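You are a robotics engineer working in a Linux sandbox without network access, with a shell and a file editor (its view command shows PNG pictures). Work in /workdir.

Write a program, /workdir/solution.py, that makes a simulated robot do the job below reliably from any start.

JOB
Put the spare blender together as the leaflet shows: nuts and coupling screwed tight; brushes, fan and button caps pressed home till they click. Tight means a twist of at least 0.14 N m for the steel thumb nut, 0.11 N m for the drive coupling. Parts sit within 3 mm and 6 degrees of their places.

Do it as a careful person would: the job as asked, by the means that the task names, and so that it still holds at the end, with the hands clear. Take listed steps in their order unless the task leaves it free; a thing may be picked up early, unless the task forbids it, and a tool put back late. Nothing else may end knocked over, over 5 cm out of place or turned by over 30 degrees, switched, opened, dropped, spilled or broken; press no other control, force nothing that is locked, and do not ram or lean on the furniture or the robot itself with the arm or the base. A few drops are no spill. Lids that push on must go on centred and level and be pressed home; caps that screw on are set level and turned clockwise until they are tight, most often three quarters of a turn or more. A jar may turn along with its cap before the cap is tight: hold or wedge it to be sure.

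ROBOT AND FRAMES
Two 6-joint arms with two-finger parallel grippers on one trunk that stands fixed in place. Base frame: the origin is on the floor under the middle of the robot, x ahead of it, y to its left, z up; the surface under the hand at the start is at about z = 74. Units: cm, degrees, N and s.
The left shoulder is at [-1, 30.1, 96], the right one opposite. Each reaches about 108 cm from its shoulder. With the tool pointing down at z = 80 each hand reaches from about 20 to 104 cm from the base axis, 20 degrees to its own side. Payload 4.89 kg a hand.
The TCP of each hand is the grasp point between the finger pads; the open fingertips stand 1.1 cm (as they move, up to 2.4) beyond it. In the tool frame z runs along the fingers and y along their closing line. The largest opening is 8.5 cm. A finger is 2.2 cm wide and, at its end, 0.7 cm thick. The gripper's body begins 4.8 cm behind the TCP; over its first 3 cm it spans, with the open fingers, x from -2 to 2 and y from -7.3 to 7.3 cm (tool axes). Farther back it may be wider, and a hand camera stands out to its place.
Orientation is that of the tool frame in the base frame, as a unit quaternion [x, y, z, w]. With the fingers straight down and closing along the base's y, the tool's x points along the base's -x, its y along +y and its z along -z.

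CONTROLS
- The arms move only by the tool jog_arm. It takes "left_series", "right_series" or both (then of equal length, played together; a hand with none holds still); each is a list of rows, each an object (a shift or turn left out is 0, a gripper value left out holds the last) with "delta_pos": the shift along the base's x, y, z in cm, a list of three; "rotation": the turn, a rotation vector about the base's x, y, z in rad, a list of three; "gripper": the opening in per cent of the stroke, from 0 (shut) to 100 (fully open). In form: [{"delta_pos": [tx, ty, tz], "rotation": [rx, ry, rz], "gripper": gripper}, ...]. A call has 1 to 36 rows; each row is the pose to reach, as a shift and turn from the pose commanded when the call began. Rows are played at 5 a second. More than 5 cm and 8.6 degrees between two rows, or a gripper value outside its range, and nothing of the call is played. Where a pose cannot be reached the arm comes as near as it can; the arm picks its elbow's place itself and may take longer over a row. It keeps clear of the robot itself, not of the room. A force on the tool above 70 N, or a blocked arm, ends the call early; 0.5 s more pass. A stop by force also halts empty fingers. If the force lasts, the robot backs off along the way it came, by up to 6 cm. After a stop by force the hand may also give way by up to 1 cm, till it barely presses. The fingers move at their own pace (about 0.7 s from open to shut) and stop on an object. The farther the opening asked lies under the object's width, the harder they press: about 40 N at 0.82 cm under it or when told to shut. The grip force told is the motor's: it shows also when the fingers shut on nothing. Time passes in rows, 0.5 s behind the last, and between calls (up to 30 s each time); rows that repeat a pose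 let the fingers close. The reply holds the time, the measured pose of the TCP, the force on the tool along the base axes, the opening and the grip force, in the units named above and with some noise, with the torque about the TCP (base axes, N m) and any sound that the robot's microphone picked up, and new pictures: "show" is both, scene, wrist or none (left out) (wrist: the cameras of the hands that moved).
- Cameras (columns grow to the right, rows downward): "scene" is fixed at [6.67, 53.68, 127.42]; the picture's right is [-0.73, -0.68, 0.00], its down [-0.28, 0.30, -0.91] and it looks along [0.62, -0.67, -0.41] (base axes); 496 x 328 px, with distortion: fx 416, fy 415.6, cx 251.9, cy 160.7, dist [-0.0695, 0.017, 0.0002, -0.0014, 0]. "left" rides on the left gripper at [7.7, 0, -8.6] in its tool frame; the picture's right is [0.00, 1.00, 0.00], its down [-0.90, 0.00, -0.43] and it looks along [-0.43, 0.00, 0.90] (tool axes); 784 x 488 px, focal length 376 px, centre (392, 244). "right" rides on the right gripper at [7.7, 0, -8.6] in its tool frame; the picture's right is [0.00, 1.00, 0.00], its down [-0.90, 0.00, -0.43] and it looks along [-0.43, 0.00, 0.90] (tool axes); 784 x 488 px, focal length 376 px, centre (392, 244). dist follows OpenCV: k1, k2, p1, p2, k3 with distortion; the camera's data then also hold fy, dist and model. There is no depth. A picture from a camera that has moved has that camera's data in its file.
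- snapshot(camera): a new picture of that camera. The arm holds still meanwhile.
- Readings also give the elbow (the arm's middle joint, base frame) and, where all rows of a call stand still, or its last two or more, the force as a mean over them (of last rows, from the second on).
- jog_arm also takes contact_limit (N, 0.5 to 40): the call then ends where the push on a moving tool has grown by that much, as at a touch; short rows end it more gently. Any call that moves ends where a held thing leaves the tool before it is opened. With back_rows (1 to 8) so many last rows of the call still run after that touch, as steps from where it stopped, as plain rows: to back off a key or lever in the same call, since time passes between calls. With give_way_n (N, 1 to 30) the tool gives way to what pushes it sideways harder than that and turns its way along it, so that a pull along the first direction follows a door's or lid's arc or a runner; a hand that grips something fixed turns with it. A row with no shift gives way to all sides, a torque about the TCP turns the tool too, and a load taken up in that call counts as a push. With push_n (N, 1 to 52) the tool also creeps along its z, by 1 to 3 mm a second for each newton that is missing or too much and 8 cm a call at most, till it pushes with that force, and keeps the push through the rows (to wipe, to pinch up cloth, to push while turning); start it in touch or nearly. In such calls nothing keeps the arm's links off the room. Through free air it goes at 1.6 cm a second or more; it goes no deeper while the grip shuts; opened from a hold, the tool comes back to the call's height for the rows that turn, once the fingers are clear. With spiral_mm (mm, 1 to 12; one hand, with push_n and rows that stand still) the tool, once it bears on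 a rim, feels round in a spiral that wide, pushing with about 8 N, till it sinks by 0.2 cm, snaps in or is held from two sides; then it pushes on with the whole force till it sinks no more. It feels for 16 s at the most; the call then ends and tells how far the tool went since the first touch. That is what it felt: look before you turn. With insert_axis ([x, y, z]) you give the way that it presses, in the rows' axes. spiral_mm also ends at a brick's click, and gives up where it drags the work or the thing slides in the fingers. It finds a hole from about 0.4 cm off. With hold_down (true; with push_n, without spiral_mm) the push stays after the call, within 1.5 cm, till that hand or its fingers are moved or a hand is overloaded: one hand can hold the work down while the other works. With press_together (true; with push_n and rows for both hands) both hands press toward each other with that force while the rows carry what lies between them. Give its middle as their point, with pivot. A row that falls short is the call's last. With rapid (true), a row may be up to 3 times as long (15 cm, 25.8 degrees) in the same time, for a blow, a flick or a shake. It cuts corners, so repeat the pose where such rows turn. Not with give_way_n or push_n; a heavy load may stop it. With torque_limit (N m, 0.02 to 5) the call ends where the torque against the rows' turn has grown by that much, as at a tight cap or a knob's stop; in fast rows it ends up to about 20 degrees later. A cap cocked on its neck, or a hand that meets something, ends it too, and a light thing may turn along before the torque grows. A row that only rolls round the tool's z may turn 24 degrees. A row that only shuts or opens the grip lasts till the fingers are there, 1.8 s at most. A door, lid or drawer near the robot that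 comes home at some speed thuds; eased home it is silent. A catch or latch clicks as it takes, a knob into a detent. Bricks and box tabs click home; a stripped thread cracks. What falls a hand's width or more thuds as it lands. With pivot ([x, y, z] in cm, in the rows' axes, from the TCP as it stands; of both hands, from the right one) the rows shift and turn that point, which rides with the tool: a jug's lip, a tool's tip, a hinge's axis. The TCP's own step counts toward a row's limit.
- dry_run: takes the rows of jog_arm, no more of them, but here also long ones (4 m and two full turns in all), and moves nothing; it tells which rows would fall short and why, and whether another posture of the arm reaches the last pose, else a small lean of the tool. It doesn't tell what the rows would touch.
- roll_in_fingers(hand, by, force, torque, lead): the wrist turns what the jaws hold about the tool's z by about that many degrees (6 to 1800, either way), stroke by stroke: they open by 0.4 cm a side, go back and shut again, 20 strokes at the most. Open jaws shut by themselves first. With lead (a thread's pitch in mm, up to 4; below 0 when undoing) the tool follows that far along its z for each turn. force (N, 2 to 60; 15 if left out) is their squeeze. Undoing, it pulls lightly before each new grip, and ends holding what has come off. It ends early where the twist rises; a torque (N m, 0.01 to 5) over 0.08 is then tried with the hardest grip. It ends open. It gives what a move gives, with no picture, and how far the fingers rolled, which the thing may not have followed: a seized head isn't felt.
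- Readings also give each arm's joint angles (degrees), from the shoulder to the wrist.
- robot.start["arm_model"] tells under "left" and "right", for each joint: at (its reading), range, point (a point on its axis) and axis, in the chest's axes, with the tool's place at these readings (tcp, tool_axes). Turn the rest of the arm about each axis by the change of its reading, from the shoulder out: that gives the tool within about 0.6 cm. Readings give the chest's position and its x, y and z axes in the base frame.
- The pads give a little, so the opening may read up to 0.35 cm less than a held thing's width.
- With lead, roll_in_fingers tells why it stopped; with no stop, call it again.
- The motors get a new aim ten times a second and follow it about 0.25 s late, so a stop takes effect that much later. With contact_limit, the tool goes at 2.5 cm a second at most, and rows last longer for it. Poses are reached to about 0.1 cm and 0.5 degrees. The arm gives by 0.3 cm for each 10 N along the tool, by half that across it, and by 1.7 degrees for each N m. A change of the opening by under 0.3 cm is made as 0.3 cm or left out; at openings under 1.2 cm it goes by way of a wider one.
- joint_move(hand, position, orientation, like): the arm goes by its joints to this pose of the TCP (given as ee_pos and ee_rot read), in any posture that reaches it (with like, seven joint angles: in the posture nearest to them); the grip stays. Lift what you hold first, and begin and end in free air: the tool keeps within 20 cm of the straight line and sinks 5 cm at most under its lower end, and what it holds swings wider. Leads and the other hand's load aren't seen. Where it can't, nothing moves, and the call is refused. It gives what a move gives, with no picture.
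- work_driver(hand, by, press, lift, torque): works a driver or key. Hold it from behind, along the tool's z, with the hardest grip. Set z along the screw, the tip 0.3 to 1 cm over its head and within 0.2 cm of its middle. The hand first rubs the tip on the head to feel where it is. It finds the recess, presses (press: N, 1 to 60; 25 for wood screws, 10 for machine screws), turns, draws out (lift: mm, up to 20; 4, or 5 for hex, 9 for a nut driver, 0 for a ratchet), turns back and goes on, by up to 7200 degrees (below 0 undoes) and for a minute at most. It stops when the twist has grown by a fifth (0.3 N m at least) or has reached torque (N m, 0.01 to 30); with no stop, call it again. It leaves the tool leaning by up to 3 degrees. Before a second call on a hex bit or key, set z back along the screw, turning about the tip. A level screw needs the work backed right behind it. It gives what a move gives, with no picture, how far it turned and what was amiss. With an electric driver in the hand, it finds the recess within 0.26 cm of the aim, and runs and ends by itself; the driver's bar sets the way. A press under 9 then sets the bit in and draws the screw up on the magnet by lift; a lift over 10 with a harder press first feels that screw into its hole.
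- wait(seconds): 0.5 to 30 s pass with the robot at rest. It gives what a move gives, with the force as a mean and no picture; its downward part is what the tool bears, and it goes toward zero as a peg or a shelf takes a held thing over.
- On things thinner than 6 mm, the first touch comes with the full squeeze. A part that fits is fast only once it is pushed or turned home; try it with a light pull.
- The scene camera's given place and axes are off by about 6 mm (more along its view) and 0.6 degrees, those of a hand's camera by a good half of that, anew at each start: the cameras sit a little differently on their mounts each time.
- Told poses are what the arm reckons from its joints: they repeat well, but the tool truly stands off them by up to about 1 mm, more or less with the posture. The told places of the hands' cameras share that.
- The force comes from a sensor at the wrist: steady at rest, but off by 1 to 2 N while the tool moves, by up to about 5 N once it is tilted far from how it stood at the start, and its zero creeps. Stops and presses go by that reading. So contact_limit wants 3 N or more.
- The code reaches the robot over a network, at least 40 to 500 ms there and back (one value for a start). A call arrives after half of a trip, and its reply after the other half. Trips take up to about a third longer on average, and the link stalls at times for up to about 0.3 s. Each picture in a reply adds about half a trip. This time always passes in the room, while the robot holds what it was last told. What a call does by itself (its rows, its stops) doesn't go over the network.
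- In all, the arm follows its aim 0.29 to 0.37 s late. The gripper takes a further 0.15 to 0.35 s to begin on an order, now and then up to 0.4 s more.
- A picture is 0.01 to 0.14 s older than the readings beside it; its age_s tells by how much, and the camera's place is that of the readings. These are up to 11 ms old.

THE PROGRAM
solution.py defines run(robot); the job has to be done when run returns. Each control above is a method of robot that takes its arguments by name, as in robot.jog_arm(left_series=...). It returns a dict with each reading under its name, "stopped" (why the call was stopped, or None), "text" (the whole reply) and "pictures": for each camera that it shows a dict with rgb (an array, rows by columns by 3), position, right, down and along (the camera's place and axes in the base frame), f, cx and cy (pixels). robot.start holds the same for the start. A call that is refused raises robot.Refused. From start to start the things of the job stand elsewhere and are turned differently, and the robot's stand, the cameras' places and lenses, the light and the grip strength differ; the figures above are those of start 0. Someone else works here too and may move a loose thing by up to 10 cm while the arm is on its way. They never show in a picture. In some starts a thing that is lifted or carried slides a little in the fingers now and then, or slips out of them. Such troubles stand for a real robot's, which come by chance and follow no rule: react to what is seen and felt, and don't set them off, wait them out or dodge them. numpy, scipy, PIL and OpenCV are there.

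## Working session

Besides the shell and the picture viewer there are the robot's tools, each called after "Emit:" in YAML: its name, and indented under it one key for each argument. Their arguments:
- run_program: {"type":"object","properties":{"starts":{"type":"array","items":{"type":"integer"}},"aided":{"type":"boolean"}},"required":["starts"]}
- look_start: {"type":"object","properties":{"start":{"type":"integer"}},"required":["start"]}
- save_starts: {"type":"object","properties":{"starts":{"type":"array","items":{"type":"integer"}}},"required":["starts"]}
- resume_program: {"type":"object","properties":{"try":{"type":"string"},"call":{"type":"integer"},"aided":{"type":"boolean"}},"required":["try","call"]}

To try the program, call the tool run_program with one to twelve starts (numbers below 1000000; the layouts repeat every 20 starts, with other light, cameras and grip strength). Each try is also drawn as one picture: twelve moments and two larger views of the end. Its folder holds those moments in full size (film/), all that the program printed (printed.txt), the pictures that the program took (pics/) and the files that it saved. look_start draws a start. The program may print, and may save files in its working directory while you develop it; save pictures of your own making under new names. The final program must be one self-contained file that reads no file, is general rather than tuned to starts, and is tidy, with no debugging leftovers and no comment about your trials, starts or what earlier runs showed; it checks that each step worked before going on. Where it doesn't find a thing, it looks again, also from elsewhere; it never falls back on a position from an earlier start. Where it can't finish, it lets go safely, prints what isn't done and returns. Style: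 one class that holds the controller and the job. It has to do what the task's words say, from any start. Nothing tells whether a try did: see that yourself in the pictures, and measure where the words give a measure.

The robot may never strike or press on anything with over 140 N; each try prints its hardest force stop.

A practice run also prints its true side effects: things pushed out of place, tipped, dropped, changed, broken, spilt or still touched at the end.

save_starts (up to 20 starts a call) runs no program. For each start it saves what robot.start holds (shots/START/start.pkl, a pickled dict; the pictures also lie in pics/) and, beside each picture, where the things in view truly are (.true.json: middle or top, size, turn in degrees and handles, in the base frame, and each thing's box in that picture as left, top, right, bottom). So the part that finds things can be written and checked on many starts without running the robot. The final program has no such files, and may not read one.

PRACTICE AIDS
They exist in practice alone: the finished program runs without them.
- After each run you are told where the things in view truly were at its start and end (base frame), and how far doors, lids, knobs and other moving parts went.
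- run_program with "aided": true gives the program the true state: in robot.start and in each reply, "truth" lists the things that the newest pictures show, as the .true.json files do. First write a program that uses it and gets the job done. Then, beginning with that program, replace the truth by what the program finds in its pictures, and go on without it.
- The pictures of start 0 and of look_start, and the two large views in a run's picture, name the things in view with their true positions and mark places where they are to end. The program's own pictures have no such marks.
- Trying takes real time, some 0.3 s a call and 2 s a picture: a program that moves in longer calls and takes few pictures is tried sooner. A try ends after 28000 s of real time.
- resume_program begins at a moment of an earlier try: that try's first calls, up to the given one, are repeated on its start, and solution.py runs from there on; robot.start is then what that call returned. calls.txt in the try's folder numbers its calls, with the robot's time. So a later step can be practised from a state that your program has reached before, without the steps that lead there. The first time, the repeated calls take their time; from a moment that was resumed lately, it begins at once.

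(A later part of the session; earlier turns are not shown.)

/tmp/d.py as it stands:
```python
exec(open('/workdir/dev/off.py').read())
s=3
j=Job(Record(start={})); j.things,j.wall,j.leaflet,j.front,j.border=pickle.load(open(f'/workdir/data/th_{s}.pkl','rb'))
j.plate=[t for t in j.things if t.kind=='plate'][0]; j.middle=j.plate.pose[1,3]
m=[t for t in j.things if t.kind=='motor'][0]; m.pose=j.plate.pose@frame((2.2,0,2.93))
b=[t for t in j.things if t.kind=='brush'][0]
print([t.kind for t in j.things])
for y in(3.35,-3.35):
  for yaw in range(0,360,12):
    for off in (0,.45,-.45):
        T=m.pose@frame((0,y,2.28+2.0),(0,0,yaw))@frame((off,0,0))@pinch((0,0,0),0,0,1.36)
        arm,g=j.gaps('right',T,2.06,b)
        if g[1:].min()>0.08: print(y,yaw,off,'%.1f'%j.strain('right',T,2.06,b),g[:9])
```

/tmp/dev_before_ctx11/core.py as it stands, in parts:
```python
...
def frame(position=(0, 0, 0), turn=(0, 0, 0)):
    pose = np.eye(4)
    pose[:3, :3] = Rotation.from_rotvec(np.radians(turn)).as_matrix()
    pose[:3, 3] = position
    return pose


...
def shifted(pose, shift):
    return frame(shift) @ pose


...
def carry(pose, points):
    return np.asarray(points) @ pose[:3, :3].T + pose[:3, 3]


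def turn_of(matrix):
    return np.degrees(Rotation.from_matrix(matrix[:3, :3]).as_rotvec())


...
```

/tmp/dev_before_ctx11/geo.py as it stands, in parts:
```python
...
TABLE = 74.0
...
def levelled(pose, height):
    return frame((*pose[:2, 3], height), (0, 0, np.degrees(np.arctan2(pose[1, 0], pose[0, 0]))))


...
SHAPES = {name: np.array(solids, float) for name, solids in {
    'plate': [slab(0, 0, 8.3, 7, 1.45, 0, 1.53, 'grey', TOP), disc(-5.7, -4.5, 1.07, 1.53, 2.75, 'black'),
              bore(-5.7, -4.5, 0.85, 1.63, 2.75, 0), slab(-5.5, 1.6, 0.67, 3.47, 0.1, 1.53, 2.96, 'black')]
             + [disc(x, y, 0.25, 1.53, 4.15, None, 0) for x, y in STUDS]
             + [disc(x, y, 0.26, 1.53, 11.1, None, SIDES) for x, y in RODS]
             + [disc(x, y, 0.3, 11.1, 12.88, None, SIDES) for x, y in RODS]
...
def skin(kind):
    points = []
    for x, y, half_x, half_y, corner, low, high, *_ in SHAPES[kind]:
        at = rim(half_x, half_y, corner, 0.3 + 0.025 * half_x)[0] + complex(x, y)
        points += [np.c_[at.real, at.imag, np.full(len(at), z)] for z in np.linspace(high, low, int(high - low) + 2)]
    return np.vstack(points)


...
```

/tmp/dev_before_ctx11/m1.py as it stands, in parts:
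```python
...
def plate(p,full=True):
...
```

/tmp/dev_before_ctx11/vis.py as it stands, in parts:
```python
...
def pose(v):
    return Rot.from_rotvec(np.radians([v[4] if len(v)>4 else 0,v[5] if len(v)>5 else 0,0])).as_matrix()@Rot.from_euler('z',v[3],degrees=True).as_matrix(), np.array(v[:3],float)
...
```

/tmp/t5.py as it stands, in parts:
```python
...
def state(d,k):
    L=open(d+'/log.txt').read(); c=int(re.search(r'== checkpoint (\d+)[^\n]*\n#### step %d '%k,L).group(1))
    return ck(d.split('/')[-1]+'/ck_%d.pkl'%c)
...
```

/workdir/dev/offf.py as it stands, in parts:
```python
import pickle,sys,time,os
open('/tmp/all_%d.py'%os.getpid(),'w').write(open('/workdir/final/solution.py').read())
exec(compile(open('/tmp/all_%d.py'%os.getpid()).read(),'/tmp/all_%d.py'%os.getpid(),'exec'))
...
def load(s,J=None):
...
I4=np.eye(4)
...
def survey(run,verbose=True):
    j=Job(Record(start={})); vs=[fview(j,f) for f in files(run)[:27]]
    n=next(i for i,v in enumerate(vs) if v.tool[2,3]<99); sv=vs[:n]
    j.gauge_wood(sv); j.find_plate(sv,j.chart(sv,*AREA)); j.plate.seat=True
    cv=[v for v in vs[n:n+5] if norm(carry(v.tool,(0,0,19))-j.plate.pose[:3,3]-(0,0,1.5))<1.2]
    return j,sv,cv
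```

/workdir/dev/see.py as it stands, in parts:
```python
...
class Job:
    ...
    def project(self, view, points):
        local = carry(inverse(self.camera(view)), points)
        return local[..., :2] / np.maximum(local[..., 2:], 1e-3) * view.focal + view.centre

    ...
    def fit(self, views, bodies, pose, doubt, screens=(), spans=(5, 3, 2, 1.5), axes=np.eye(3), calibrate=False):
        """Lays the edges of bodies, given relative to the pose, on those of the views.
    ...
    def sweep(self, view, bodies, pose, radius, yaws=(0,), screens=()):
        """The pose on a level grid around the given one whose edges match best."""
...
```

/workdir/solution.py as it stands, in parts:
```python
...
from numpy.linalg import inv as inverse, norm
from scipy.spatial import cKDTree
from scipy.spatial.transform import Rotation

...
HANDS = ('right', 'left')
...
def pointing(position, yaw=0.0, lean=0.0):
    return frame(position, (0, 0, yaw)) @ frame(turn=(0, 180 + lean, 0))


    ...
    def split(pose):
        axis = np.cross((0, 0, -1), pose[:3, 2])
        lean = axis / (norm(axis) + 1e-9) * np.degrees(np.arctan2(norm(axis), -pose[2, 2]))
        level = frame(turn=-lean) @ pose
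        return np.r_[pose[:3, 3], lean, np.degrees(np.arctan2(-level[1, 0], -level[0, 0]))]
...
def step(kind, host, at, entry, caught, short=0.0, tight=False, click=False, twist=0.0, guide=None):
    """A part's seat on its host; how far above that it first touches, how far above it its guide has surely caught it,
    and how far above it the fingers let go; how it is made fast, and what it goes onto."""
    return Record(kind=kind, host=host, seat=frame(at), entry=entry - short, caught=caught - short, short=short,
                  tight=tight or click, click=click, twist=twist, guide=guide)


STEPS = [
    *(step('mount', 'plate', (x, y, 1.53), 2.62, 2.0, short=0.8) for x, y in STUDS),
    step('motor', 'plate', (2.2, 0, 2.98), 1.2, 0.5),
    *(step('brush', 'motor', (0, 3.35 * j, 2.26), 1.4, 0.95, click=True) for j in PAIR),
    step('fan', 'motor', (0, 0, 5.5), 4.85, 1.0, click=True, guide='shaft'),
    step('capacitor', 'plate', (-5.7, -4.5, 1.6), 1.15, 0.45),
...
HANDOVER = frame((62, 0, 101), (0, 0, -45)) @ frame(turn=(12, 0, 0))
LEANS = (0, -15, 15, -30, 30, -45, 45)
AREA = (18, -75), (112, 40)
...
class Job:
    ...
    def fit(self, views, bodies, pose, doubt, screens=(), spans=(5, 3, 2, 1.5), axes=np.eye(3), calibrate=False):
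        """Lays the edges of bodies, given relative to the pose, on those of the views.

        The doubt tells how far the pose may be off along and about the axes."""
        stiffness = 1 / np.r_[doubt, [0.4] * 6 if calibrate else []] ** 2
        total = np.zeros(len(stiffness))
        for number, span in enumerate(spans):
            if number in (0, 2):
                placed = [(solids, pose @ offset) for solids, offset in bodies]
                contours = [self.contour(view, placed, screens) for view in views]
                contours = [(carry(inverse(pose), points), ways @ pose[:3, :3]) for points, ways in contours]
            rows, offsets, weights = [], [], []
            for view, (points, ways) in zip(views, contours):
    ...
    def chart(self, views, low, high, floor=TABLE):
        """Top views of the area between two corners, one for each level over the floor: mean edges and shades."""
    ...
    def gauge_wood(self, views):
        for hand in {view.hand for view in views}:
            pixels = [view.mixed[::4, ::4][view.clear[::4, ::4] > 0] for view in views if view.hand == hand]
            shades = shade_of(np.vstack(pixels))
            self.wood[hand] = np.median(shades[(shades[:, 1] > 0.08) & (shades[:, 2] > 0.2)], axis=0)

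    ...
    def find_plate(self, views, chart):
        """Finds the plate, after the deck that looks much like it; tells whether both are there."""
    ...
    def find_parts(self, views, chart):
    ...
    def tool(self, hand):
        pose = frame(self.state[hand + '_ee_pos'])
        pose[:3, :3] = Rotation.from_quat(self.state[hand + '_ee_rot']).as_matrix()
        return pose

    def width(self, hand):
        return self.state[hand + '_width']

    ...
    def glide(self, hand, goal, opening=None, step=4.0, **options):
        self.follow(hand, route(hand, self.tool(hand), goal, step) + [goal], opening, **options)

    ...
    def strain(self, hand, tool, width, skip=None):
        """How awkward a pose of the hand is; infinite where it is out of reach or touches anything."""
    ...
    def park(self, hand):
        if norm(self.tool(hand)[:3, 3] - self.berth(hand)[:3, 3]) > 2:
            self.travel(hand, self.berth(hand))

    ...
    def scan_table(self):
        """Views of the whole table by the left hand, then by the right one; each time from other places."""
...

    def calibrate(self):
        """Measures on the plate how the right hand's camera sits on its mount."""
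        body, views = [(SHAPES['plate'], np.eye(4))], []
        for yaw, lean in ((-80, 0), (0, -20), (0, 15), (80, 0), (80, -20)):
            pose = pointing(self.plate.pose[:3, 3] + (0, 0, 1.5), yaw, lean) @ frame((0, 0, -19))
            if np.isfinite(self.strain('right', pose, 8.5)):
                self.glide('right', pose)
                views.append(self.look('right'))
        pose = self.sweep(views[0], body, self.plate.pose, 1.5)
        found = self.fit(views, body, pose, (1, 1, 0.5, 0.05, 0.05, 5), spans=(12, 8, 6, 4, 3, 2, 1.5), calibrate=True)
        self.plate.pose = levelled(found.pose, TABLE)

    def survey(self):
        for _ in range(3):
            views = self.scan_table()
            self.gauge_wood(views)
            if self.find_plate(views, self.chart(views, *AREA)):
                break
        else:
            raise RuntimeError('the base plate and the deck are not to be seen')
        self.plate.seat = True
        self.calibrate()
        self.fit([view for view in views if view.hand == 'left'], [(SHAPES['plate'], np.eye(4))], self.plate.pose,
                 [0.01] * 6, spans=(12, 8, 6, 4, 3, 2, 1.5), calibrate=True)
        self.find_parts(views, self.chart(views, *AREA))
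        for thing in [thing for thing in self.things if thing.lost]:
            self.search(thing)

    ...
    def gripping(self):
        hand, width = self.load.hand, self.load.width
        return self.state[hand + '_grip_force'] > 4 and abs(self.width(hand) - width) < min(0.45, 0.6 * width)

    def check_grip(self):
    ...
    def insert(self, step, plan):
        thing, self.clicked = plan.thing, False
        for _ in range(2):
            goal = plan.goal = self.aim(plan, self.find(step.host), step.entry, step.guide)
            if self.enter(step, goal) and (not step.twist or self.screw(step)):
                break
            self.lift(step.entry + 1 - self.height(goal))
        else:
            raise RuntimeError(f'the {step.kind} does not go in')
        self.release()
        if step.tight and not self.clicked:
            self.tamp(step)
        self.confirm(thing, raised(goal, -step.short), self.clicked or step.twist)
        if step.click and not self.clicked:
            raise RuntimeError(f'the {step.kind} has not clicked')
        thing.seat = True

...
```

View /workdir/view/a.png

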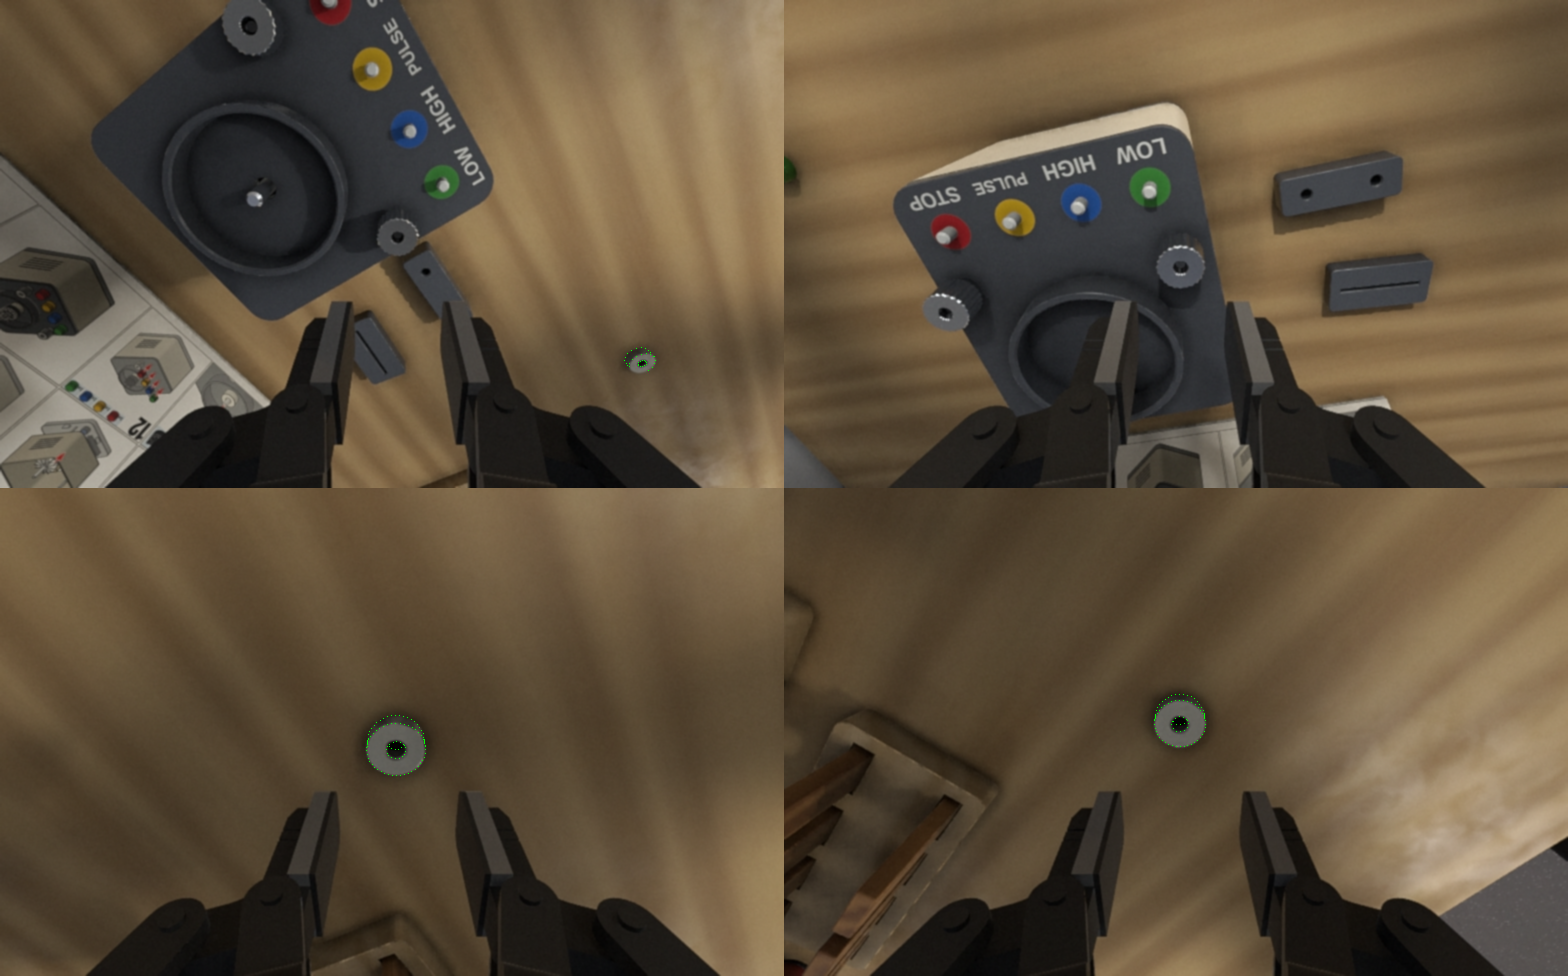

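```bash
cd /workdir && cat > /tmp/c3.py <<'E'
exec(open('/workdir/dev/offf.py').read())
from scipy.optimize import least_squares
body=[(SHAPES['plate'],I4)]
def old(j,views,doubt,sw):
    return j.fit(views,body,j.sweep(views[0],body,j.plate.pose,1.5) if sw else j.plate.pose,doubt,spans=(12,8,6,4,3,2,1.5),calibrate=True)
def new(self,views,doubt,sw):
    points=skin('plate')[::25]
    seen=[self.fit([view],body,self.sweep(view,body,self.plate.pose,2.5),(1,1,1,1,1,3),spans=(8,6,4,3,2)) for view in views]
    marks=[(view,self.project(view,carry(f.pose,points))) for view,f in zip(views,seen) if f.match>0.45]
    def misfit(values):
        self.mount_error[views[0].hand]=frame(values[6:9],values[9:])
        placed=carry(self.plate.pose@frame(values[:3],values[3:6]),points)
        return np.hstack([values/np.r_[doubt,[0.4]*6]]+[0.3*(self.project(view,placed)-pixels).ravel() for view,pixels in marks])
    values=least_squares(misfit,np.zeros(12),loss='soft_l1').x; misfit(values)
    f=self.fit(views,body,self.plate.pose@frame(values[:3],values[3:6]),doubt,spans=(8,6,4,3,2,1.5),calibrate=True); f.n=len(marks); return f
rng=np.random.default_rng(0)
for run in sys.argv[1:]:
    j,sv,cv=survey(run); p0=j.plate.pose; lv=[v for v in sv if v.hand=='left']
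    t0=time.time(); f=new(j,cv,(1,1,.5,.05,.05,5),1); true=levelled(f.pose,TABLE); E=j.mount_error['right']
    print(run,f.pose[:3,3],'%.2f'%f.match,f.n,E[:3,3],turn_of(E),'%.1fs'%(time.time()-t0))
    j.plate.pose=true
    for m in (old,new):
        j.mount_error['left']=I4; f=m(j,lv,[.01]*6,0); L=j.mount_error['left']; print('   left',m.__name__,'%.2f'%f.match,getattr(f,'n',''),L[:3,3],turn_of(L))
    for hand,vs,T,doubt in (('right',cv,E,(1,1,.5,.05,.05,5)),('left',lv,L,[.01]*6)):
      cams=[v.told@T for v in vs]; res={old:[],new:[]}
      for k in range(8):
        e=frame(rng.normal(0,.45,3),rng.normal(0,.45,3)); d=np.r_[rng.normal(0,.5,2),0]*(hand=='right')
        for v,c in zip(vs,cams): v.told=c@inverse(e)
        for m in res:
            j.plate.pose=shifted(true,d); j.mount_error[hand]=I4; f=m(j,vs,doubt,hand=='right')
            res[m].append('%.2f/%.2f'%(f.match,norm(carry(inverse(e)@j.mount_error[hand],(0,0,15))-(0,0,15))))
      for m in res: print('  ',hand,m.__name__,*res[m],flush=True)
E
python3 /tmp/c3.py 036_start74 036_start73 036_start75 > /tmp/o1.txt & python3 /tmp/c3.py 036_start77 036_start78 036_start80; wait; cat /tmp/o1.txt
```

```text
036_start77 [ 74.01 -16.92  74.  ] 0.78 5 [-0.18 -0.39  0.48] [ 0.34 -0.06 -0.02] 0.3s
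   left old 0.80  [ 0.07  0.01 -0.01] [-0.18  0.12 -0.  ]
   left new 0.80 5 [ 0.07  0.02 -0.01] [-0.17  0.12 -0.  ]
   right old 0.78/0.00 0.29/1.00 0.78/0.01 0.78/0.01 0.78/0.00 0.34/0.93 0.28/1.22 0.78/0.00
   right new 0.78/0.00 0.78/0.00 0.78/0.01 0.78/0.00 0.78/0.00 0.78/0.00 0.78/0.01 0.78/0.00
   left old 0.59/0.78 0.57/0.68 0.80/0.02 0.80/0.08 0.80/0.03 0.79/0.05 0.57/0.45 0.34/0.43
   left new 0.80/0.05 0.62/0.66 0.80/0.06 0.80/0.10 0.80/0.03 0.80/0.07 0.60/0.45 0.80/0.06
036_start78 [ 63.98 -17.03  74.01] 0.74 5 [-0.06  0.14  0.42] [-0.34  0.29 -0.02] 0.4s
   left old 0.74  [-0.02 -0.17 -0.06] [0.29 0.38 0.13]
   left new 0.74 5 [ 0.02 -0.22 -0.  ] [0.29 0.3  0.07]
   right old 0.74/0.00 0.29/0.69 0.74/0.01 0.74/0.00 0.45/0.75 0.24/1.08 0.29/1.26 0.74/0.01
   right new 0.74/0.01 0.74/0.01 0.74/0.01 0.74/0.01 0.74/0.01 0.74/0.01 0.74/0.01 0.74/0.01
   left old 0.74/0.18 0.74/0.03 0.73/0.10 0.74/0.14 0.74/0.17 0.33/1.65 0.43/0.82 0.74/0.15
   left new 0.74/0.08 0.73/0.10 0.73/0.08 0.73/0.09 0.74/0.10 0.74/0.09 0.74/0.11 0.74/0.07
036_start80 [ 74.02 -22.03  74.09] 0.79 5 [-0.45 -0.19 -0.02] [-0.35 -0.29  0.07] 0.4s
   left old 0.78  [-0.12  0.1  -0.35] [-0.39  0.16  0.19]
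   left new 0.78 5 [-0.12  0.04 -0.32] [-0.43  0.14  0.15]
   right old 0.46/0.35 0.79/0.02 0.78/0.03 0.79/0.02 0.79/0.01 0.79/0.02 0.79/0.01 0.76/0.12
   right new 0.79/0.02 0.79/0.02 0.79/0.02 0.79/0.01 0.79/0.01 0.79/0.02 0.79/0.01 0.79/0.01
   left old 0.78/0.05 0.78/0.12 0.78/0.18 0.60/0.41 0.78/0.12 0.32/0.87 0.78/0.01 0.78/0.18
   left new 0.78/0.02 0.78/0.08 0.78/0.17 0.77/0.15 0.78/0.19 0.78/0.16 0.78/0.04 0.78/0.21
036_start74 [ 59.04 -21.98  73.92] 0.78 5 [-0.28 -0.44 -0.67] [ 0.27 -0.24  0.31] 0.3s
   left old 0.76  [-0.53 -0.22 -0.5 ] [-0.13  0.16  0.29]
   left new 0.76 4 [-0.59 -0.28 -0.51] [-0.2   0.22  0.28]
   right old 0.78/0.01 0.32/0.95 0.78/0.01 0.78/0.01 0.78/0.01 0.33/0.75 0.30/1.05 0.78/0.01
   right new 0.78/0.01 0.78/0.00 0.78/0.01 0.78/0.00 0.78/0.01 0.78/0.01 0.78/0.00 0.78/0.01
   left old 0.76/0.16 0.76/0.17 0.76/0.09 0.75/0.08 0.76/0.05 0.76/0.17 0.76/0.04 0.76/0.09
   left new 0.76/0.15 0.76/0.19 0.76/0.06 0.75/0.11 0.76/0.03 0.76/0.14 0.76/0.08 0.76/0.04
036_start73 [ 68.96 -17.    73.91] 0.77 5 [-0.07 -0.23 -0.05] [ 0.08 -0.18 -0.05] 0.4s
   left old 0.82  [-0.21 -0.14 -0.01] [0.17 0.34 0.22]
   left new 0.82 5 [-0.21 -0.11 -0.02] [0.19 0.34 0.24]
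   right old 0.77/0.01 0.33/0.75 0.77/0.02 0.77/0.02 0.34/0.81 0.27/1.17 0.30/0.98 0.77/0.01
   right new 0.77/0.01 0.77/0.01 0.77/0.01 0.77/0.01 0.77/0.01 0.77/0.01 0.77/0.01 0.77/0.01
   left old 0.82/0.08 0.82/0.01 0.82/0.08 0.82/0.05 0.82/0.05 0.40/1.19 0.48/0.81 0.82/0.03
   left new 0.82/0.08 0.82/0.02 0.82/0.07 0.82/0.07 0.82/0.05 0.82/0.09 0.82/0.58 0.82/0.04
036_start75 [ 63.9  -16.94  73.94] 0.79 5 [ 0.17 -0.16  0.11] [-0.05 -0.33 -0.11] 0.4s
   left old 0.79  [-0.02 -0.17  0.12] [-0.18  0.01  0.27]
   left new 0.79 5 [-0.01 -0.16  0.13] [-0.16 -0.01  0.27]
   right old 0.46/0.36 0.79/0.00 0.79/0.02 0.79/0.02 0.80/0.01 0.79/0.01 0.79/0.00 0.79/0.01
   right new 0.79/0.01 0.79/0.01 0.79/0.01 0.79/0.01 0.79/0.01 0.79/0.01 0.79/0.00 0.79/0.00
   left old 0.79/0.02 0.79/0.02 0.78/0.09 0.78/0.04 0.79/0.05 0.31/2.65 0.79/0.05 0.79/0.11
   left new 0.79/0.04 0.79/0.02 0.78/0.06 0.79/0.05 0.79/0.04 0.79/0.05 0.79/0.04 0.79/0.09
```

```bash
cd /workdir && cp final/solution.py final/v1.py && cat > /tmp/ed.py <<'E'
F='/workdir/final/solution.py'
def sub(a,b):
    s=open(F).read(); assert s.count(a)==1,(s.count(a),a); open(F,'w').write(s.replace(a,b))
def between(a,b,new):
    s=open(F).read(); i=s.index(a); k=s.index(b,i+1); open(F,'w').write(s[:i]+new+s[k:])
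E
python3 - <<'E'
exec(open('/tmp/ed.py').read())
sub("from scipy.spatial import cKDTree\n","from scipy.optimize import least_squares\nfrom scipy.spatial import cKDTree\n")
between("    def calibrate(self):","        self.find_parts(views, self.chart(views, *AREA))",'''    def align(self, views, doubt):
        """Measures on the plate how the views' camera sits on its mount: roughly from each view's own fit, then finely."""
        body, points, marks = [(SHAPES['plate'], np.eye(4))], skin('plate')[::25], []
        for view in views:
            guess = self.sweep(view, body, self.plate.pose, 2.5)
            seen = self.fit([view], body, guess, (1, 1, 1, 1, 1, 3), spans=(8, 6, 4, 3, 2))
            if seen.match > 0.45:
                marks.append((view, self.project(view, carry(seen.pose, points))))

        def assume(values):
            self.mount_error[views[0].hand] = frame(values[6:9], values[9:])
            return self.plate.pose @ frame(values[:3], values[3:6])

        def misfit(values):
            placed = carry(assume(values), points)
            errors = [0.3 * (self.project(view, placed) - pixels).ravel() for view, pixels in marks]
            return np.hstack([values / np.r_[doubt, MOUNT_DOUBT], *errors])

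        guess = assume(least_squares(misfit, np.zeros(12), loss='soft_l1').x)
        return self.fit(views, body, guess, doubt, spans=(8, 6, 4, 3, 2, 1.5), calibrate=True)

    def calibrate(self):
        """Measures the plate and the right hand's camera from several sides; tells whether the views agree."""
        views = []
        for yaw, lean in ((-80, 0), (0, -20), (0, 15), (80, 0), (80, -20)):
            pose = pointing(self.plate.pose[:3, 3] + (0, 0, 1.5), yaw, lean) @ frame((0, 0, -19))
            if np.isfinite(self.strain('right', pose, 8.5)):
                self.glide('right', pose)
                views.append(self.look('right'))
        if not views:
            return False
        found = self.align(views, (1, 1, 0.5, 0.05, 0.05, 5))
        self.plate.pose = levelled(found.pose, TABLE)
        return found.match > 0.55

    def survey(self):
        for _ in range(3):
            views = self.scan_table()
            self.gauge_wood(views)
            if self.find_plate(views, self.chart(views, *AREA)) and self.calibrate():
                break
        else:
            raise RuntimeError('the base plate and the deck are not to be made out')
        self.plate.seat = True
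        self.align([view for view in views if view.hand == 'left'], [0.01] * 6)
''')
sub("np.r_[doubt, [0.4] * 6 if calibrate else []]","np.r_[doubt, MOUNT_DOUBT if calibrate else []]")
sub("LEANS = (0,","MOUNT_DOUBT = [0.4] * 6\nLEANS = (0,")
sub("""        hand, width = self.load.hand, self.load.width
        return self.state[hand + '_grip_force'] > 4 and abs(self.width(hand) - width) < min(0.45, 0.6 * width)""",
"""        hand, width = self.load.hand, self.load.width
        fits = max(width - 0.7, 0.4 * width) < self.width(hand) < min(width + 0.45, 1.6 * width)
        return fits and self.state[hand + '_grip_force'] > 4""")
E
cat > dev/logtail.py <<'E'


import pickle, time, os, traceback, glob
np.set_printoptions(precision=2, suppress=True, linewidth=250)
LOG=open('log.txt','w',buffering=1)
def say(*a): print(*[('%.2f'%x if isinstance(x,(float,np.floating)) else x) for x in a],file=LOG)
class Dev(Job):
    n=0; k=0; truth=None
    def call(s,name,**a):
        r=super().call(name,**a); s.n+=1
        if r.get('truth'): s.truth=r['truth']
        extra=[l for l in r['text'].split('\n') if l and not l.startswith(('time:','left_','right_','chest','taken','stops so far','left joints','right joints','truth'))]
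        if extra or r['stopped']: say('   #%d'%s.n,name,' | '.join(extra)[:200].replace('the force on the tool changed by as much as was asked; the commanded pose now lies on the row\'s line, as far along as the tool got','touch'))
        return r
    def rep(s,tag,h='right'): say('  ',tag,'#%d'%s.n,'p',s.tool(h)[:3,3],'F',np.array(s.state[h+'_wrist_force']),'w',s.width(h),'g',s.state[h+'_grip_force'])
    def keep(s):
        pickle.dump({k:v for k,v in s.__dict__.items() if k not in('robot','state')},open('ck_%d.pkl'%s.n,'wb')); say('== checkpoint',s.n,'t',s.state['time'],'cpu %.0f'%time.process_time())
    def back(s,path): s.__dict__.update(pickle.load(open(glob.glob('/workdir/runs/'+path)[0],'rb')))
    def look(s,hand):
        v=super().look(hand)
        pickle.dump(dict(hand=hand,tool=s.tool(hand),width=s.width(hand),told=v.told,held=v.held,truth=s.truth),open('v_%03d.pkl'%s.n,'wb')); return v
    def complete(s,step):
        s.k=[x is step for x in STEPS].index(True); s.keep(); say('#### step',s.k,step.kind); return super().complete(step)
    def true(s,kind):
        word={'board':'circuit','mount':'rubber mount'}.get(kind,kind)
        say('   TRUTH',[(t['centre'],t.get('tilt',0),t['yaw']) for t in s.truth or [] if word in t['name'] and 'stand' not in t['name']])
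    def search(s,thing):
        s.keep(); super().search(thing); say('search',thing.kind,thing.lost,thing.pose[:3,3],thing.pose[:3,2]); s.true(thing.kind)
    def align(s,v,d):
        f=super().align(v,d); e=s.mount_error[v[0].hand]; say('align',f.pose[:3,3],f.match,e[:3,3],turn_of(e)); return f
    def grip(s,h,o): super().grip(h,o); s.rep('grip %.2f'%o,h)
    def sight(s,p):
        say('plan',p.thing.kind,p.hand,p.strain,'makeshift'*p.makeshift,p.goal[:3,3],'#%d'%s.n); a=p.thing.pose
        r=super().sight(p); say('seen',p.thing.pose[:3,3],p.thing.pose[:3,3]-a[:3,3],r); return r
    def check_hold(s,v):
        a=s.load.hold; r=super().check_hold(v); d=s.load.hold@inverse(a); say('hold',carry(d,(0,0,1.8))-(0,0,1.8),turn_of(d),r); return r
    def enter(s,step,goal):
        s.keep(); r=super().enter(step,goal); say('enter',r,goal[:3,3],'off',(s.tool('right')@s.load.hold)[:3,3]-goal[:3,3]); return r
    def spiral(s): super().spiral(); s.rep('spiral')
    def screw(s,step): r=super().screw(step); s.rep('screw %s'%r); return r
    def confirm(s,thing,seat,fast):
        try: super().confirm(thing,seat,fast)
        finally: say('placed',thing.kind,seat[:3,3],fast); s.true(thing.kind)
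    def fetch(s,step):
        try: return super().fetch(step)
        except Exception as e: say('!!!!',repr(e),'#%d'%s.n,traceback.format_exc() if type(e)!=RuntimeError else ''); raise
    def insert(s,step,plan):
        try: return super().insert(step,plan)
        except Exception as e: say('!!!!',repr(e),'#%d'%s.n,traceback.format_exc() if type(e)!=RuntimeError else ''); raise
def upto(j,n):
    try:
        while j.k<n: j.complete(STEPS[j.k]); j.k+=1
        j.park('right'); print('done')
    except Exception as e: say(traceback.format_exc()); print('FAILED at',j.k,repr(e))
def run(robot): Dev(robot).run()
E
cat final/solution.py dev/logtail.py > solution.py && python3 -m py_compile solution.py && rm -rf __pycache__ && awk 'length>124' final/solution.py
```

```text
(no output)
```

Emit:
run_program:
  starts: [74,77]
  aided: true

```text
start 74: the program ran to its end; ended at 1971 s after 947 calls; force stops 0; side effects: none; picture: runs/037_start74/film.png
truly, at the start (base frame, cm): rubber mount middle [56.1, 11.3, 74.7], turned -105.0 degrees; rubber mount middle [34.2, -22.0, 74.7], turned 157.0 degrees; rubber mount middle [40.0, -13.2, 74.7], turned -12.0 degrees; rubber mount middle [59.9, 9.4, 74.7], turned 93.0 degrees; blender motor middle [50.8, -37.8, 79.1], turned 92.0 degrees; circuit board middle [76.3, -14.4, 77.0], turned -79.0 degrees; capacitor middle [73.4, 17.0, 75.6], turned 124.0 degrees; blender housing middle [71.8, 4.4, 78.6], turned 11.0 degrees; blender deck middle [70.5, -53.5, 75.1], turned 90.0 degrees; shaft seal middle [58.0, 4.7, 74.4], turned -77.0 degrees; carbon brush middle [45.9, -0.7, 74.7], turned 77.0 degrees; carbon brush middle [53.8, -6.7, 74.7], turned -53.0 degrees; cooling fan middle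 [61.0, -37.0, 74.7], turned -30.0 degrees; steel thumb nut middle [71.1, -17.2, 75.0], turned 92.0 degrees; steel thumb nut middle [55.8, -51.1, 75.0], turned 147.0 degrees; drive coupling middle [75.6, -33.1, 75.0], turned 5.0 degrees
truly, at the end (base frame, cm): circuit board middle [52.9, -20.4, 78.5], turned -90.0 degrees; blender housing middle [59.0, -21.9, 80.2], turned -90.0 degrees; blender deck middle [59.1, -22.0, 85.9], turned -90.0 degrees; shaft seal middle [61.2, -22.0, 85.8], turned -69.0 degrees; steel thumb nut middle [56.4, -27.5, 86.4], turned -170.0 degrees; steel thumb nut middle [56.4, -16.5, 86.4], turned 151.0 degrees; drive coupling middle [61.2, -22.0, 87.3], turned 161.0 degrees; green button cap middle [53.3, -17.2, 86.1], turned -165.0 degrees; blue button cap middle [53.3, -20.4, 86.2], turned -127.0 degrees; yellow button cap middle [53.3, -23.6, 86.1], turned 74.0 degrees; red button cap middle [53.3, -26.8, 86.1], turned -110.0 degrees; oak stave middle [52.1, 40.3, 78.2], turned -90.0 degrees; oak stave middle [52.1, 35.8, 78.2], turned -90.0 degrees; oak stave middle [56.9, 40.3, 78.2], turned -90.0 degrees; oak stave middle [52.1, 31.3, 78.2], turned -90.0 degrees; oak stave middle [56.9, 35.8, 78.2], turned -90.0 degrees
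The blender is put together.

start 77: the program ran to its end; ended at 2126 s after 928 calls; force stops 0; side effects: none; picture: runs/037_start77/film.png
truly, at the start (base frame, cm): rubber mount middle [79.6, -5.5, 74.7], turned -4.0 degrees; rubber mount middle [69.7, 23.4, 74.7], turned 148.0 degrees; rubber mount middle [66.7, -2.2, 74.7], turned -37.0 degrees; rubber mount middle [58.0, -35.3, 74.7], turned 79.0 degrees; blender motor middle [89.7, -19.8, 79.1], turned 36.0 degrees; circuit board middle [82.4, 2.8, 77.0], turned -95.0 degrees; capacitor middle [63.3, 9.7, 75.6], turned 51.0 degrees; blender housing middle [98.2, 16.5, 78.6], turned 82.0 degrees; blender deck middle [84.9, -46.5, 75.1], turned -88.0 degrees; shaft seal middle [60.5, 19.2, 74.4], turned 172.0 degrees; carbon brush middle [92.0, -9.8, 74.7], turned 170.0 degrees; carbon brush middle [68.7, 3.2, 74.7], turned -64.0 degrees; cooling fan middle [80.4, -32.8, 74.7], turned -116.0 degrees; steel thumb nut middle [53.7, -18.0, 75.0], turned 72.0 degrees; steel thumb nut middle [69.9, -43.7, 75.0], turned -88.0 degrees; drive coupling middle [65.1, -45.3, 75.0], turned 89.0 degrees
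truly, at the end (base frame, cm): rubber mount middle [73.4, -14.3, 76.3], turned -112.0 degrees; blender motor middle [76.2, -17.0, 82.1], turned 92.0 degrees; circuit board middle [67.9, -15.4, 78.5], turned -90.0 degrees; blender housing middle [74.0, -17.0, 80.2], turned 90.0 degrees; blender deck middle [74.1, -17.0, 85.9], turned -90.0 degrees; carbon brush middle [76.3, -20.3, 80.8], turned 128.0 degrees; carbon brush middle [76.1, -13.6, 80.7], turned 59.0 degrees; steel thumb nut middle [71.4, -22.5, 86.4], turned 60.0 degrees; steel thumb nut middle [71.4, -11.5, 86.4], turned -82.0 degrees; drive coupling middle [76.2, -17.0, 87.3], turned 78.0 degrees; green button cap middle [68.3, -12.2, 86.1], turned -156.0 degrees; blue button cap middle [68.3, -15.4, 86.1], turned -119.0 degrees; yellow button cap middle [68.3, -18.6, 86.1], turned -10.0 degrees; red button cap middle [68.3, -21.8, 86.1], turned -72.0 degrees; oak stave middle [67.1, 45.3, 78.2], turned -90.0 degrees; oak stave middle [67.1, 40.8, 78.2], turned -90.0 degrees
Mishap with the mount: the mount is not in the fingers.
Mishap with the mount: the mount is not where it was.
Mishap with the brush: the right hand was stopped on its way.
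Mishap with the deck: the right hand was stopped on its way.
The blender is put together.
```

```bash
cd /workdir && for s in 74 77; do echo == $s; grep -E "^align|!!!!|^search|thud|left the tool" runs/037_start$s/log.txt | cut -c1-170; grep -A6 "step 14" runs/037_start$s/log.txt | grep grip; grep -A1 "^placed seal" runs/037_start$s/log.txt; done; grep -B8 -A12 "step 11" runs/037_start77/log.txt | tail -14 | cut -c1-220; cp final/solution.py solution.py
```

```text
== 74
align [ 59.05 -21.99  73.99] 0.78 [-0.29 -0.4  -0.73] [ 0.26 -0.19  0.16]
align [ 59.05 -21.99  74.  ] 0.77 [-0.6  -0.34 -0.51] [-0.32  0.2   0.28]
   #396 jog_arm stopped in row 3 (right hand): the held thing left the tool; the commanded pose is now the measured one
   grip 1.80 #671 p [58.02  4.69 76.58] F [ 0.1 -1.  -0.4] w 2.31 g 20.50
placed seal [ 61.28 -21.91  85.32] 0.00
   TRUTH [([61.3, -21.9, 85.8], 0, -69.0)]
== 77
align [ 74.   -16.91  73.99] 0.78 [-0.18 -0.4   0.48] [ 0.33 -0.06  0.01]
align [ 74.   -16.91  73.99] 0.60 [-0.33  0.47 -0.42] [ 0.86  0.49 -0.58]
!!!! RuntimeError('the mount is not in the fingers') #145 
!!!! RuntimeError('the mount is not where it was') #149 
search mount False [61.83 23.98 74.28] [-0.  0.  1.]
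   #298 jog_arm stopped in row 24 (right hand): the held thing left the tool; the commanded pose is now the measured one
!!!! RuntimeError('the right hand was stopped on its way') #298 
search brush False [ 90.63 -17.43  74.68] [-0.68  0.73 -0.  ]
   #530 jog_arm heard: thud | stopped in row 8 (right hand): the held thing left the tool; the commanded pose is now the measured one
!!!! RuntimeError('the right hand was stopped on its way') #530 
search deck False [ 84.74 -34.11  74.  ] [-0. -0.  1.]
   grip 1.80 #675 p [60.46 19.3  76.59] F [-1.3 -0.4  0.3] w 2.11 g 24.00
placed seal [ 76.24 -16.8   85.32] 0.00
   TRUTH [([76.2, -16.9, 85.8], 0, -162.0)]
== checkpoint 505 t 908.50 cpu 72
#### step 11 deck
plan deck right 9.22  [ 84.77 -38.25  74.  ] #505
seen [ 84.86 -46.41  74.03] [-0.47 -0.06 -0.06] True
   grip 0.00 #512 p [ 83.14 -44.82  77.54] F [-0.4 -1.1  2.8] w 0.53 g 46.20
   #516 jog_arm stopped in row 8 (right hand): touch
   grip 1.40 #517 p [ 82.69 -37.44  77.5 ] F [-0.6 -0.9  1.4] w 1.39 g 0.20
plan deck right 2.77  [ 74.06 -16.9   84.78] #518
seen [ 84.82 -38.29  74.03] [ 0.06 -0.04  0.03] True
   grip 0.00 #527 p [ 82.72 -36.94  77.25] F [-0.3 -0.3  0. ] w 0.48 g 46.30
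   #530 jog_arm heard: thud | stopped in row 8 (right hand): the held thing left the tool; the commanded pose is now the measured one
!!!! RuntimeError('the right hand was stopped on its way') #530 
   grip 1.25 #531 p [ 82.54 -26.36  90.71] F [-0.1 -0.9 -0.6] w 1.27 g 0.00
== checkpoint 532 t 962.10 cpu 75
```

```bash
cd /workdir && cat > /tmp/c4.py <<'E'
exec(open('/workdir/dev/offf.py').read())
body=[(SHAPES['plate'],I4)]
def variant(rel,tilt):
  def new(self,views,doubt):
    points=skin('plate')[::25]
    seen=[self.fit([view],body,self.sweep(view,body,self.plate.pose,2.5),(1,1,1,tilt,tilt,3),spans=(8,6,4,3,2)) for view in views]
    top=max(f.match for f in seen)
    marks=[(view,self.project(view,carry(f.pose,points))) for view,f in zip(views,seen) if f.match>max(0.45,rel*top)]
    def misfit(values):
        self.mount_error[views[0].hand]=frame(values[6:9],values[9:])
        placed=carry(self.plate.pose@frame(values[:3],values[3:6]),points)
        return np.hstack([values/np.r_[doubt,[0.4]*6]]+[0.3*(self.project(view,placed)-pixels).ravel() for view,pixels in marks])
    values=least_squares(misfit,np.zeros(12),loss='soft_l1').x; misfit(values)
    f=self.fit(views,body,self.plate.pose@frame(values[:3],values[3:6]),doubt,spans=(8,6,4,3,2,1.5),calibrate=True); f.each=[(round(float(x.match),2),x.count) for x in seen]; return f
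  return new
def twice(j,vs,d): j.align(vs,d); return j.align(vs,d)
M={'now':Job.align,'rel.85':variant(.85,1),'rel.92':variant(.92,1),'twice':twice}
rng=np.random.default_rng(1); bad={m:0 for m in M}
for run in sys.argv[1:]:
    j,sv,cv=survey(run); lv=[v for v in sv if v.hand=='left']
    j.plate.pose=levelled(j.align(cv,(1,1,.5,.05,.05,5)).pose,TABLE); best=(0,)
    for m in M:
        j.mount_error['left']=I4; f=M[m](j,lv,[.01]*6); best=max(best,(f.match,m,j.mount_error['left']),key=lambda x:x[0])
        if m=='rel.85': print(run,'%.2f'%f.match,f.each)
    cams=[v.told@best[2] for v in lv]
    for k in range(12):
        e=frame(rng.normal(0,.4,3),rng.normal(0,.4,3))
        for v,c in zip(lv,cams): v.told=c@inverse(e)
        for m in M:
            j.mount_error['left']=I4; bad[m]+=int(M[m](j,lv,[.01]*6).match<best[0]-.05)
    print(bad,flush=True)
E
timeout 500 python3 /tmp/c4.py 037_start77 036_start77 036_start80 > /tmp/o1.txt & timeout 500 python3 /tmp/c4.py 036_start73 036_start74 036_start78; wait; cat /tmp/o1.txt
```

```text
036_start73 0.82 [(0.21, 9), (0.81, 112), (0.78, 243), (0.85, 173), (0.89, 37), (0.78, 13)]
{'now': 0, 'rel.85': 0, 'rel.92': 0, 'twice': 0}
036_start74 0.76 [(0.71, 118), (0.73, 204), (0.81, 124), (0.86, 29), (0.0, 0), (0.0, 0)]
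{'now': 0, 'rel.85': 0, 'rel.92': 0, 'twice': 0}
036_start78 0.74 [(0.76, 28), (0.75, 177), (0.68, 232), (0.76, 104), (0.82, 21), (0.0, 0)]
{'now': 0, 'rel.85': 0, 'rel.92': 0, 'twice': 0}
037_start77 0.60 [(0.0, 0), (0.74, 53), (0.75, 217), (0.79, 205), (0.76, 89), (0.79, 33)]
{'now': 2, 'rel.85': 2, 'rel.92': 2, 'twice': 0}
036_start77 0.80 [(0.0, 0), (0.73, 53), (0.77, 224), (0.79, 214), (0.85, 80), (0.84, 30)]
{'now': 2, 'rel.85': 2, 'rel.92': 2, 'twice': 0}
036_start80 0.78 [(0.0, 0), (0.77, 76), (0.73, 201), (0.81, 119), (0.85, 45), (0.8, 19)]
{'now': 2, 'rel.85': 2, 'rel.92': 2, 'twice': 0}
```

```bash
cd /workdir && python3 - <<'E'
exec(open('/tmp/ed.py').read())
sub("""        found = self.align(views, (1, 1, 0.5, 0.05, 0.05, 5))
        self.plate.pose = levelled(found.pose, TABLE)
""","""        for _ in range(2):
            found = self.align(views, (1, 1, 0.5, 0.05, 0.05, 5))
            self.plate.pose = levelled(found.pose, TABLE)
""")
sub("""        self.align([view for view in views if view.hand == 'left'], [0.01] * 6)
""","""        for _ in range(2):
            self.align([view for view in views if view.hand == 'left'], [0.01] * 6)
""")
E
cat > /tmp/c5.py <<'E'
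exec(open('/workdir/dev/offf.py').read())
for run in sys.argv[1:]:
    j,sv,cv=survey(run); it=iter(cv); j.glide=lambda *a: None; j.look=lambda h: next(it); j.scan_table=lambda: sv
    j.survey(); print(run,j.plate.pose[:3,3],len(j.things),[t.kind for t in j.things if t.lost],[j.mount_error[h][:3,3] for h in HANDS])
E
python3 /tmp/c5.py 037_start77 & python3 /tmp/c5.py 036_start74; wait; cp final/solution.py solution.py; cp final/solution.py final/v2.py
```

```text
036_start74 [ 59.04 -21.98  74.  ] 23 [] [array([-0.28, -0.45, -0.68]), array([-0.61, -0.27, -0.54])]
037_start77 [ 74.   -16.91  74.  ] 23 [] [array([-0.18, -0.39,  0.48]), array([-0.02,  0.16, -0.26])]
```

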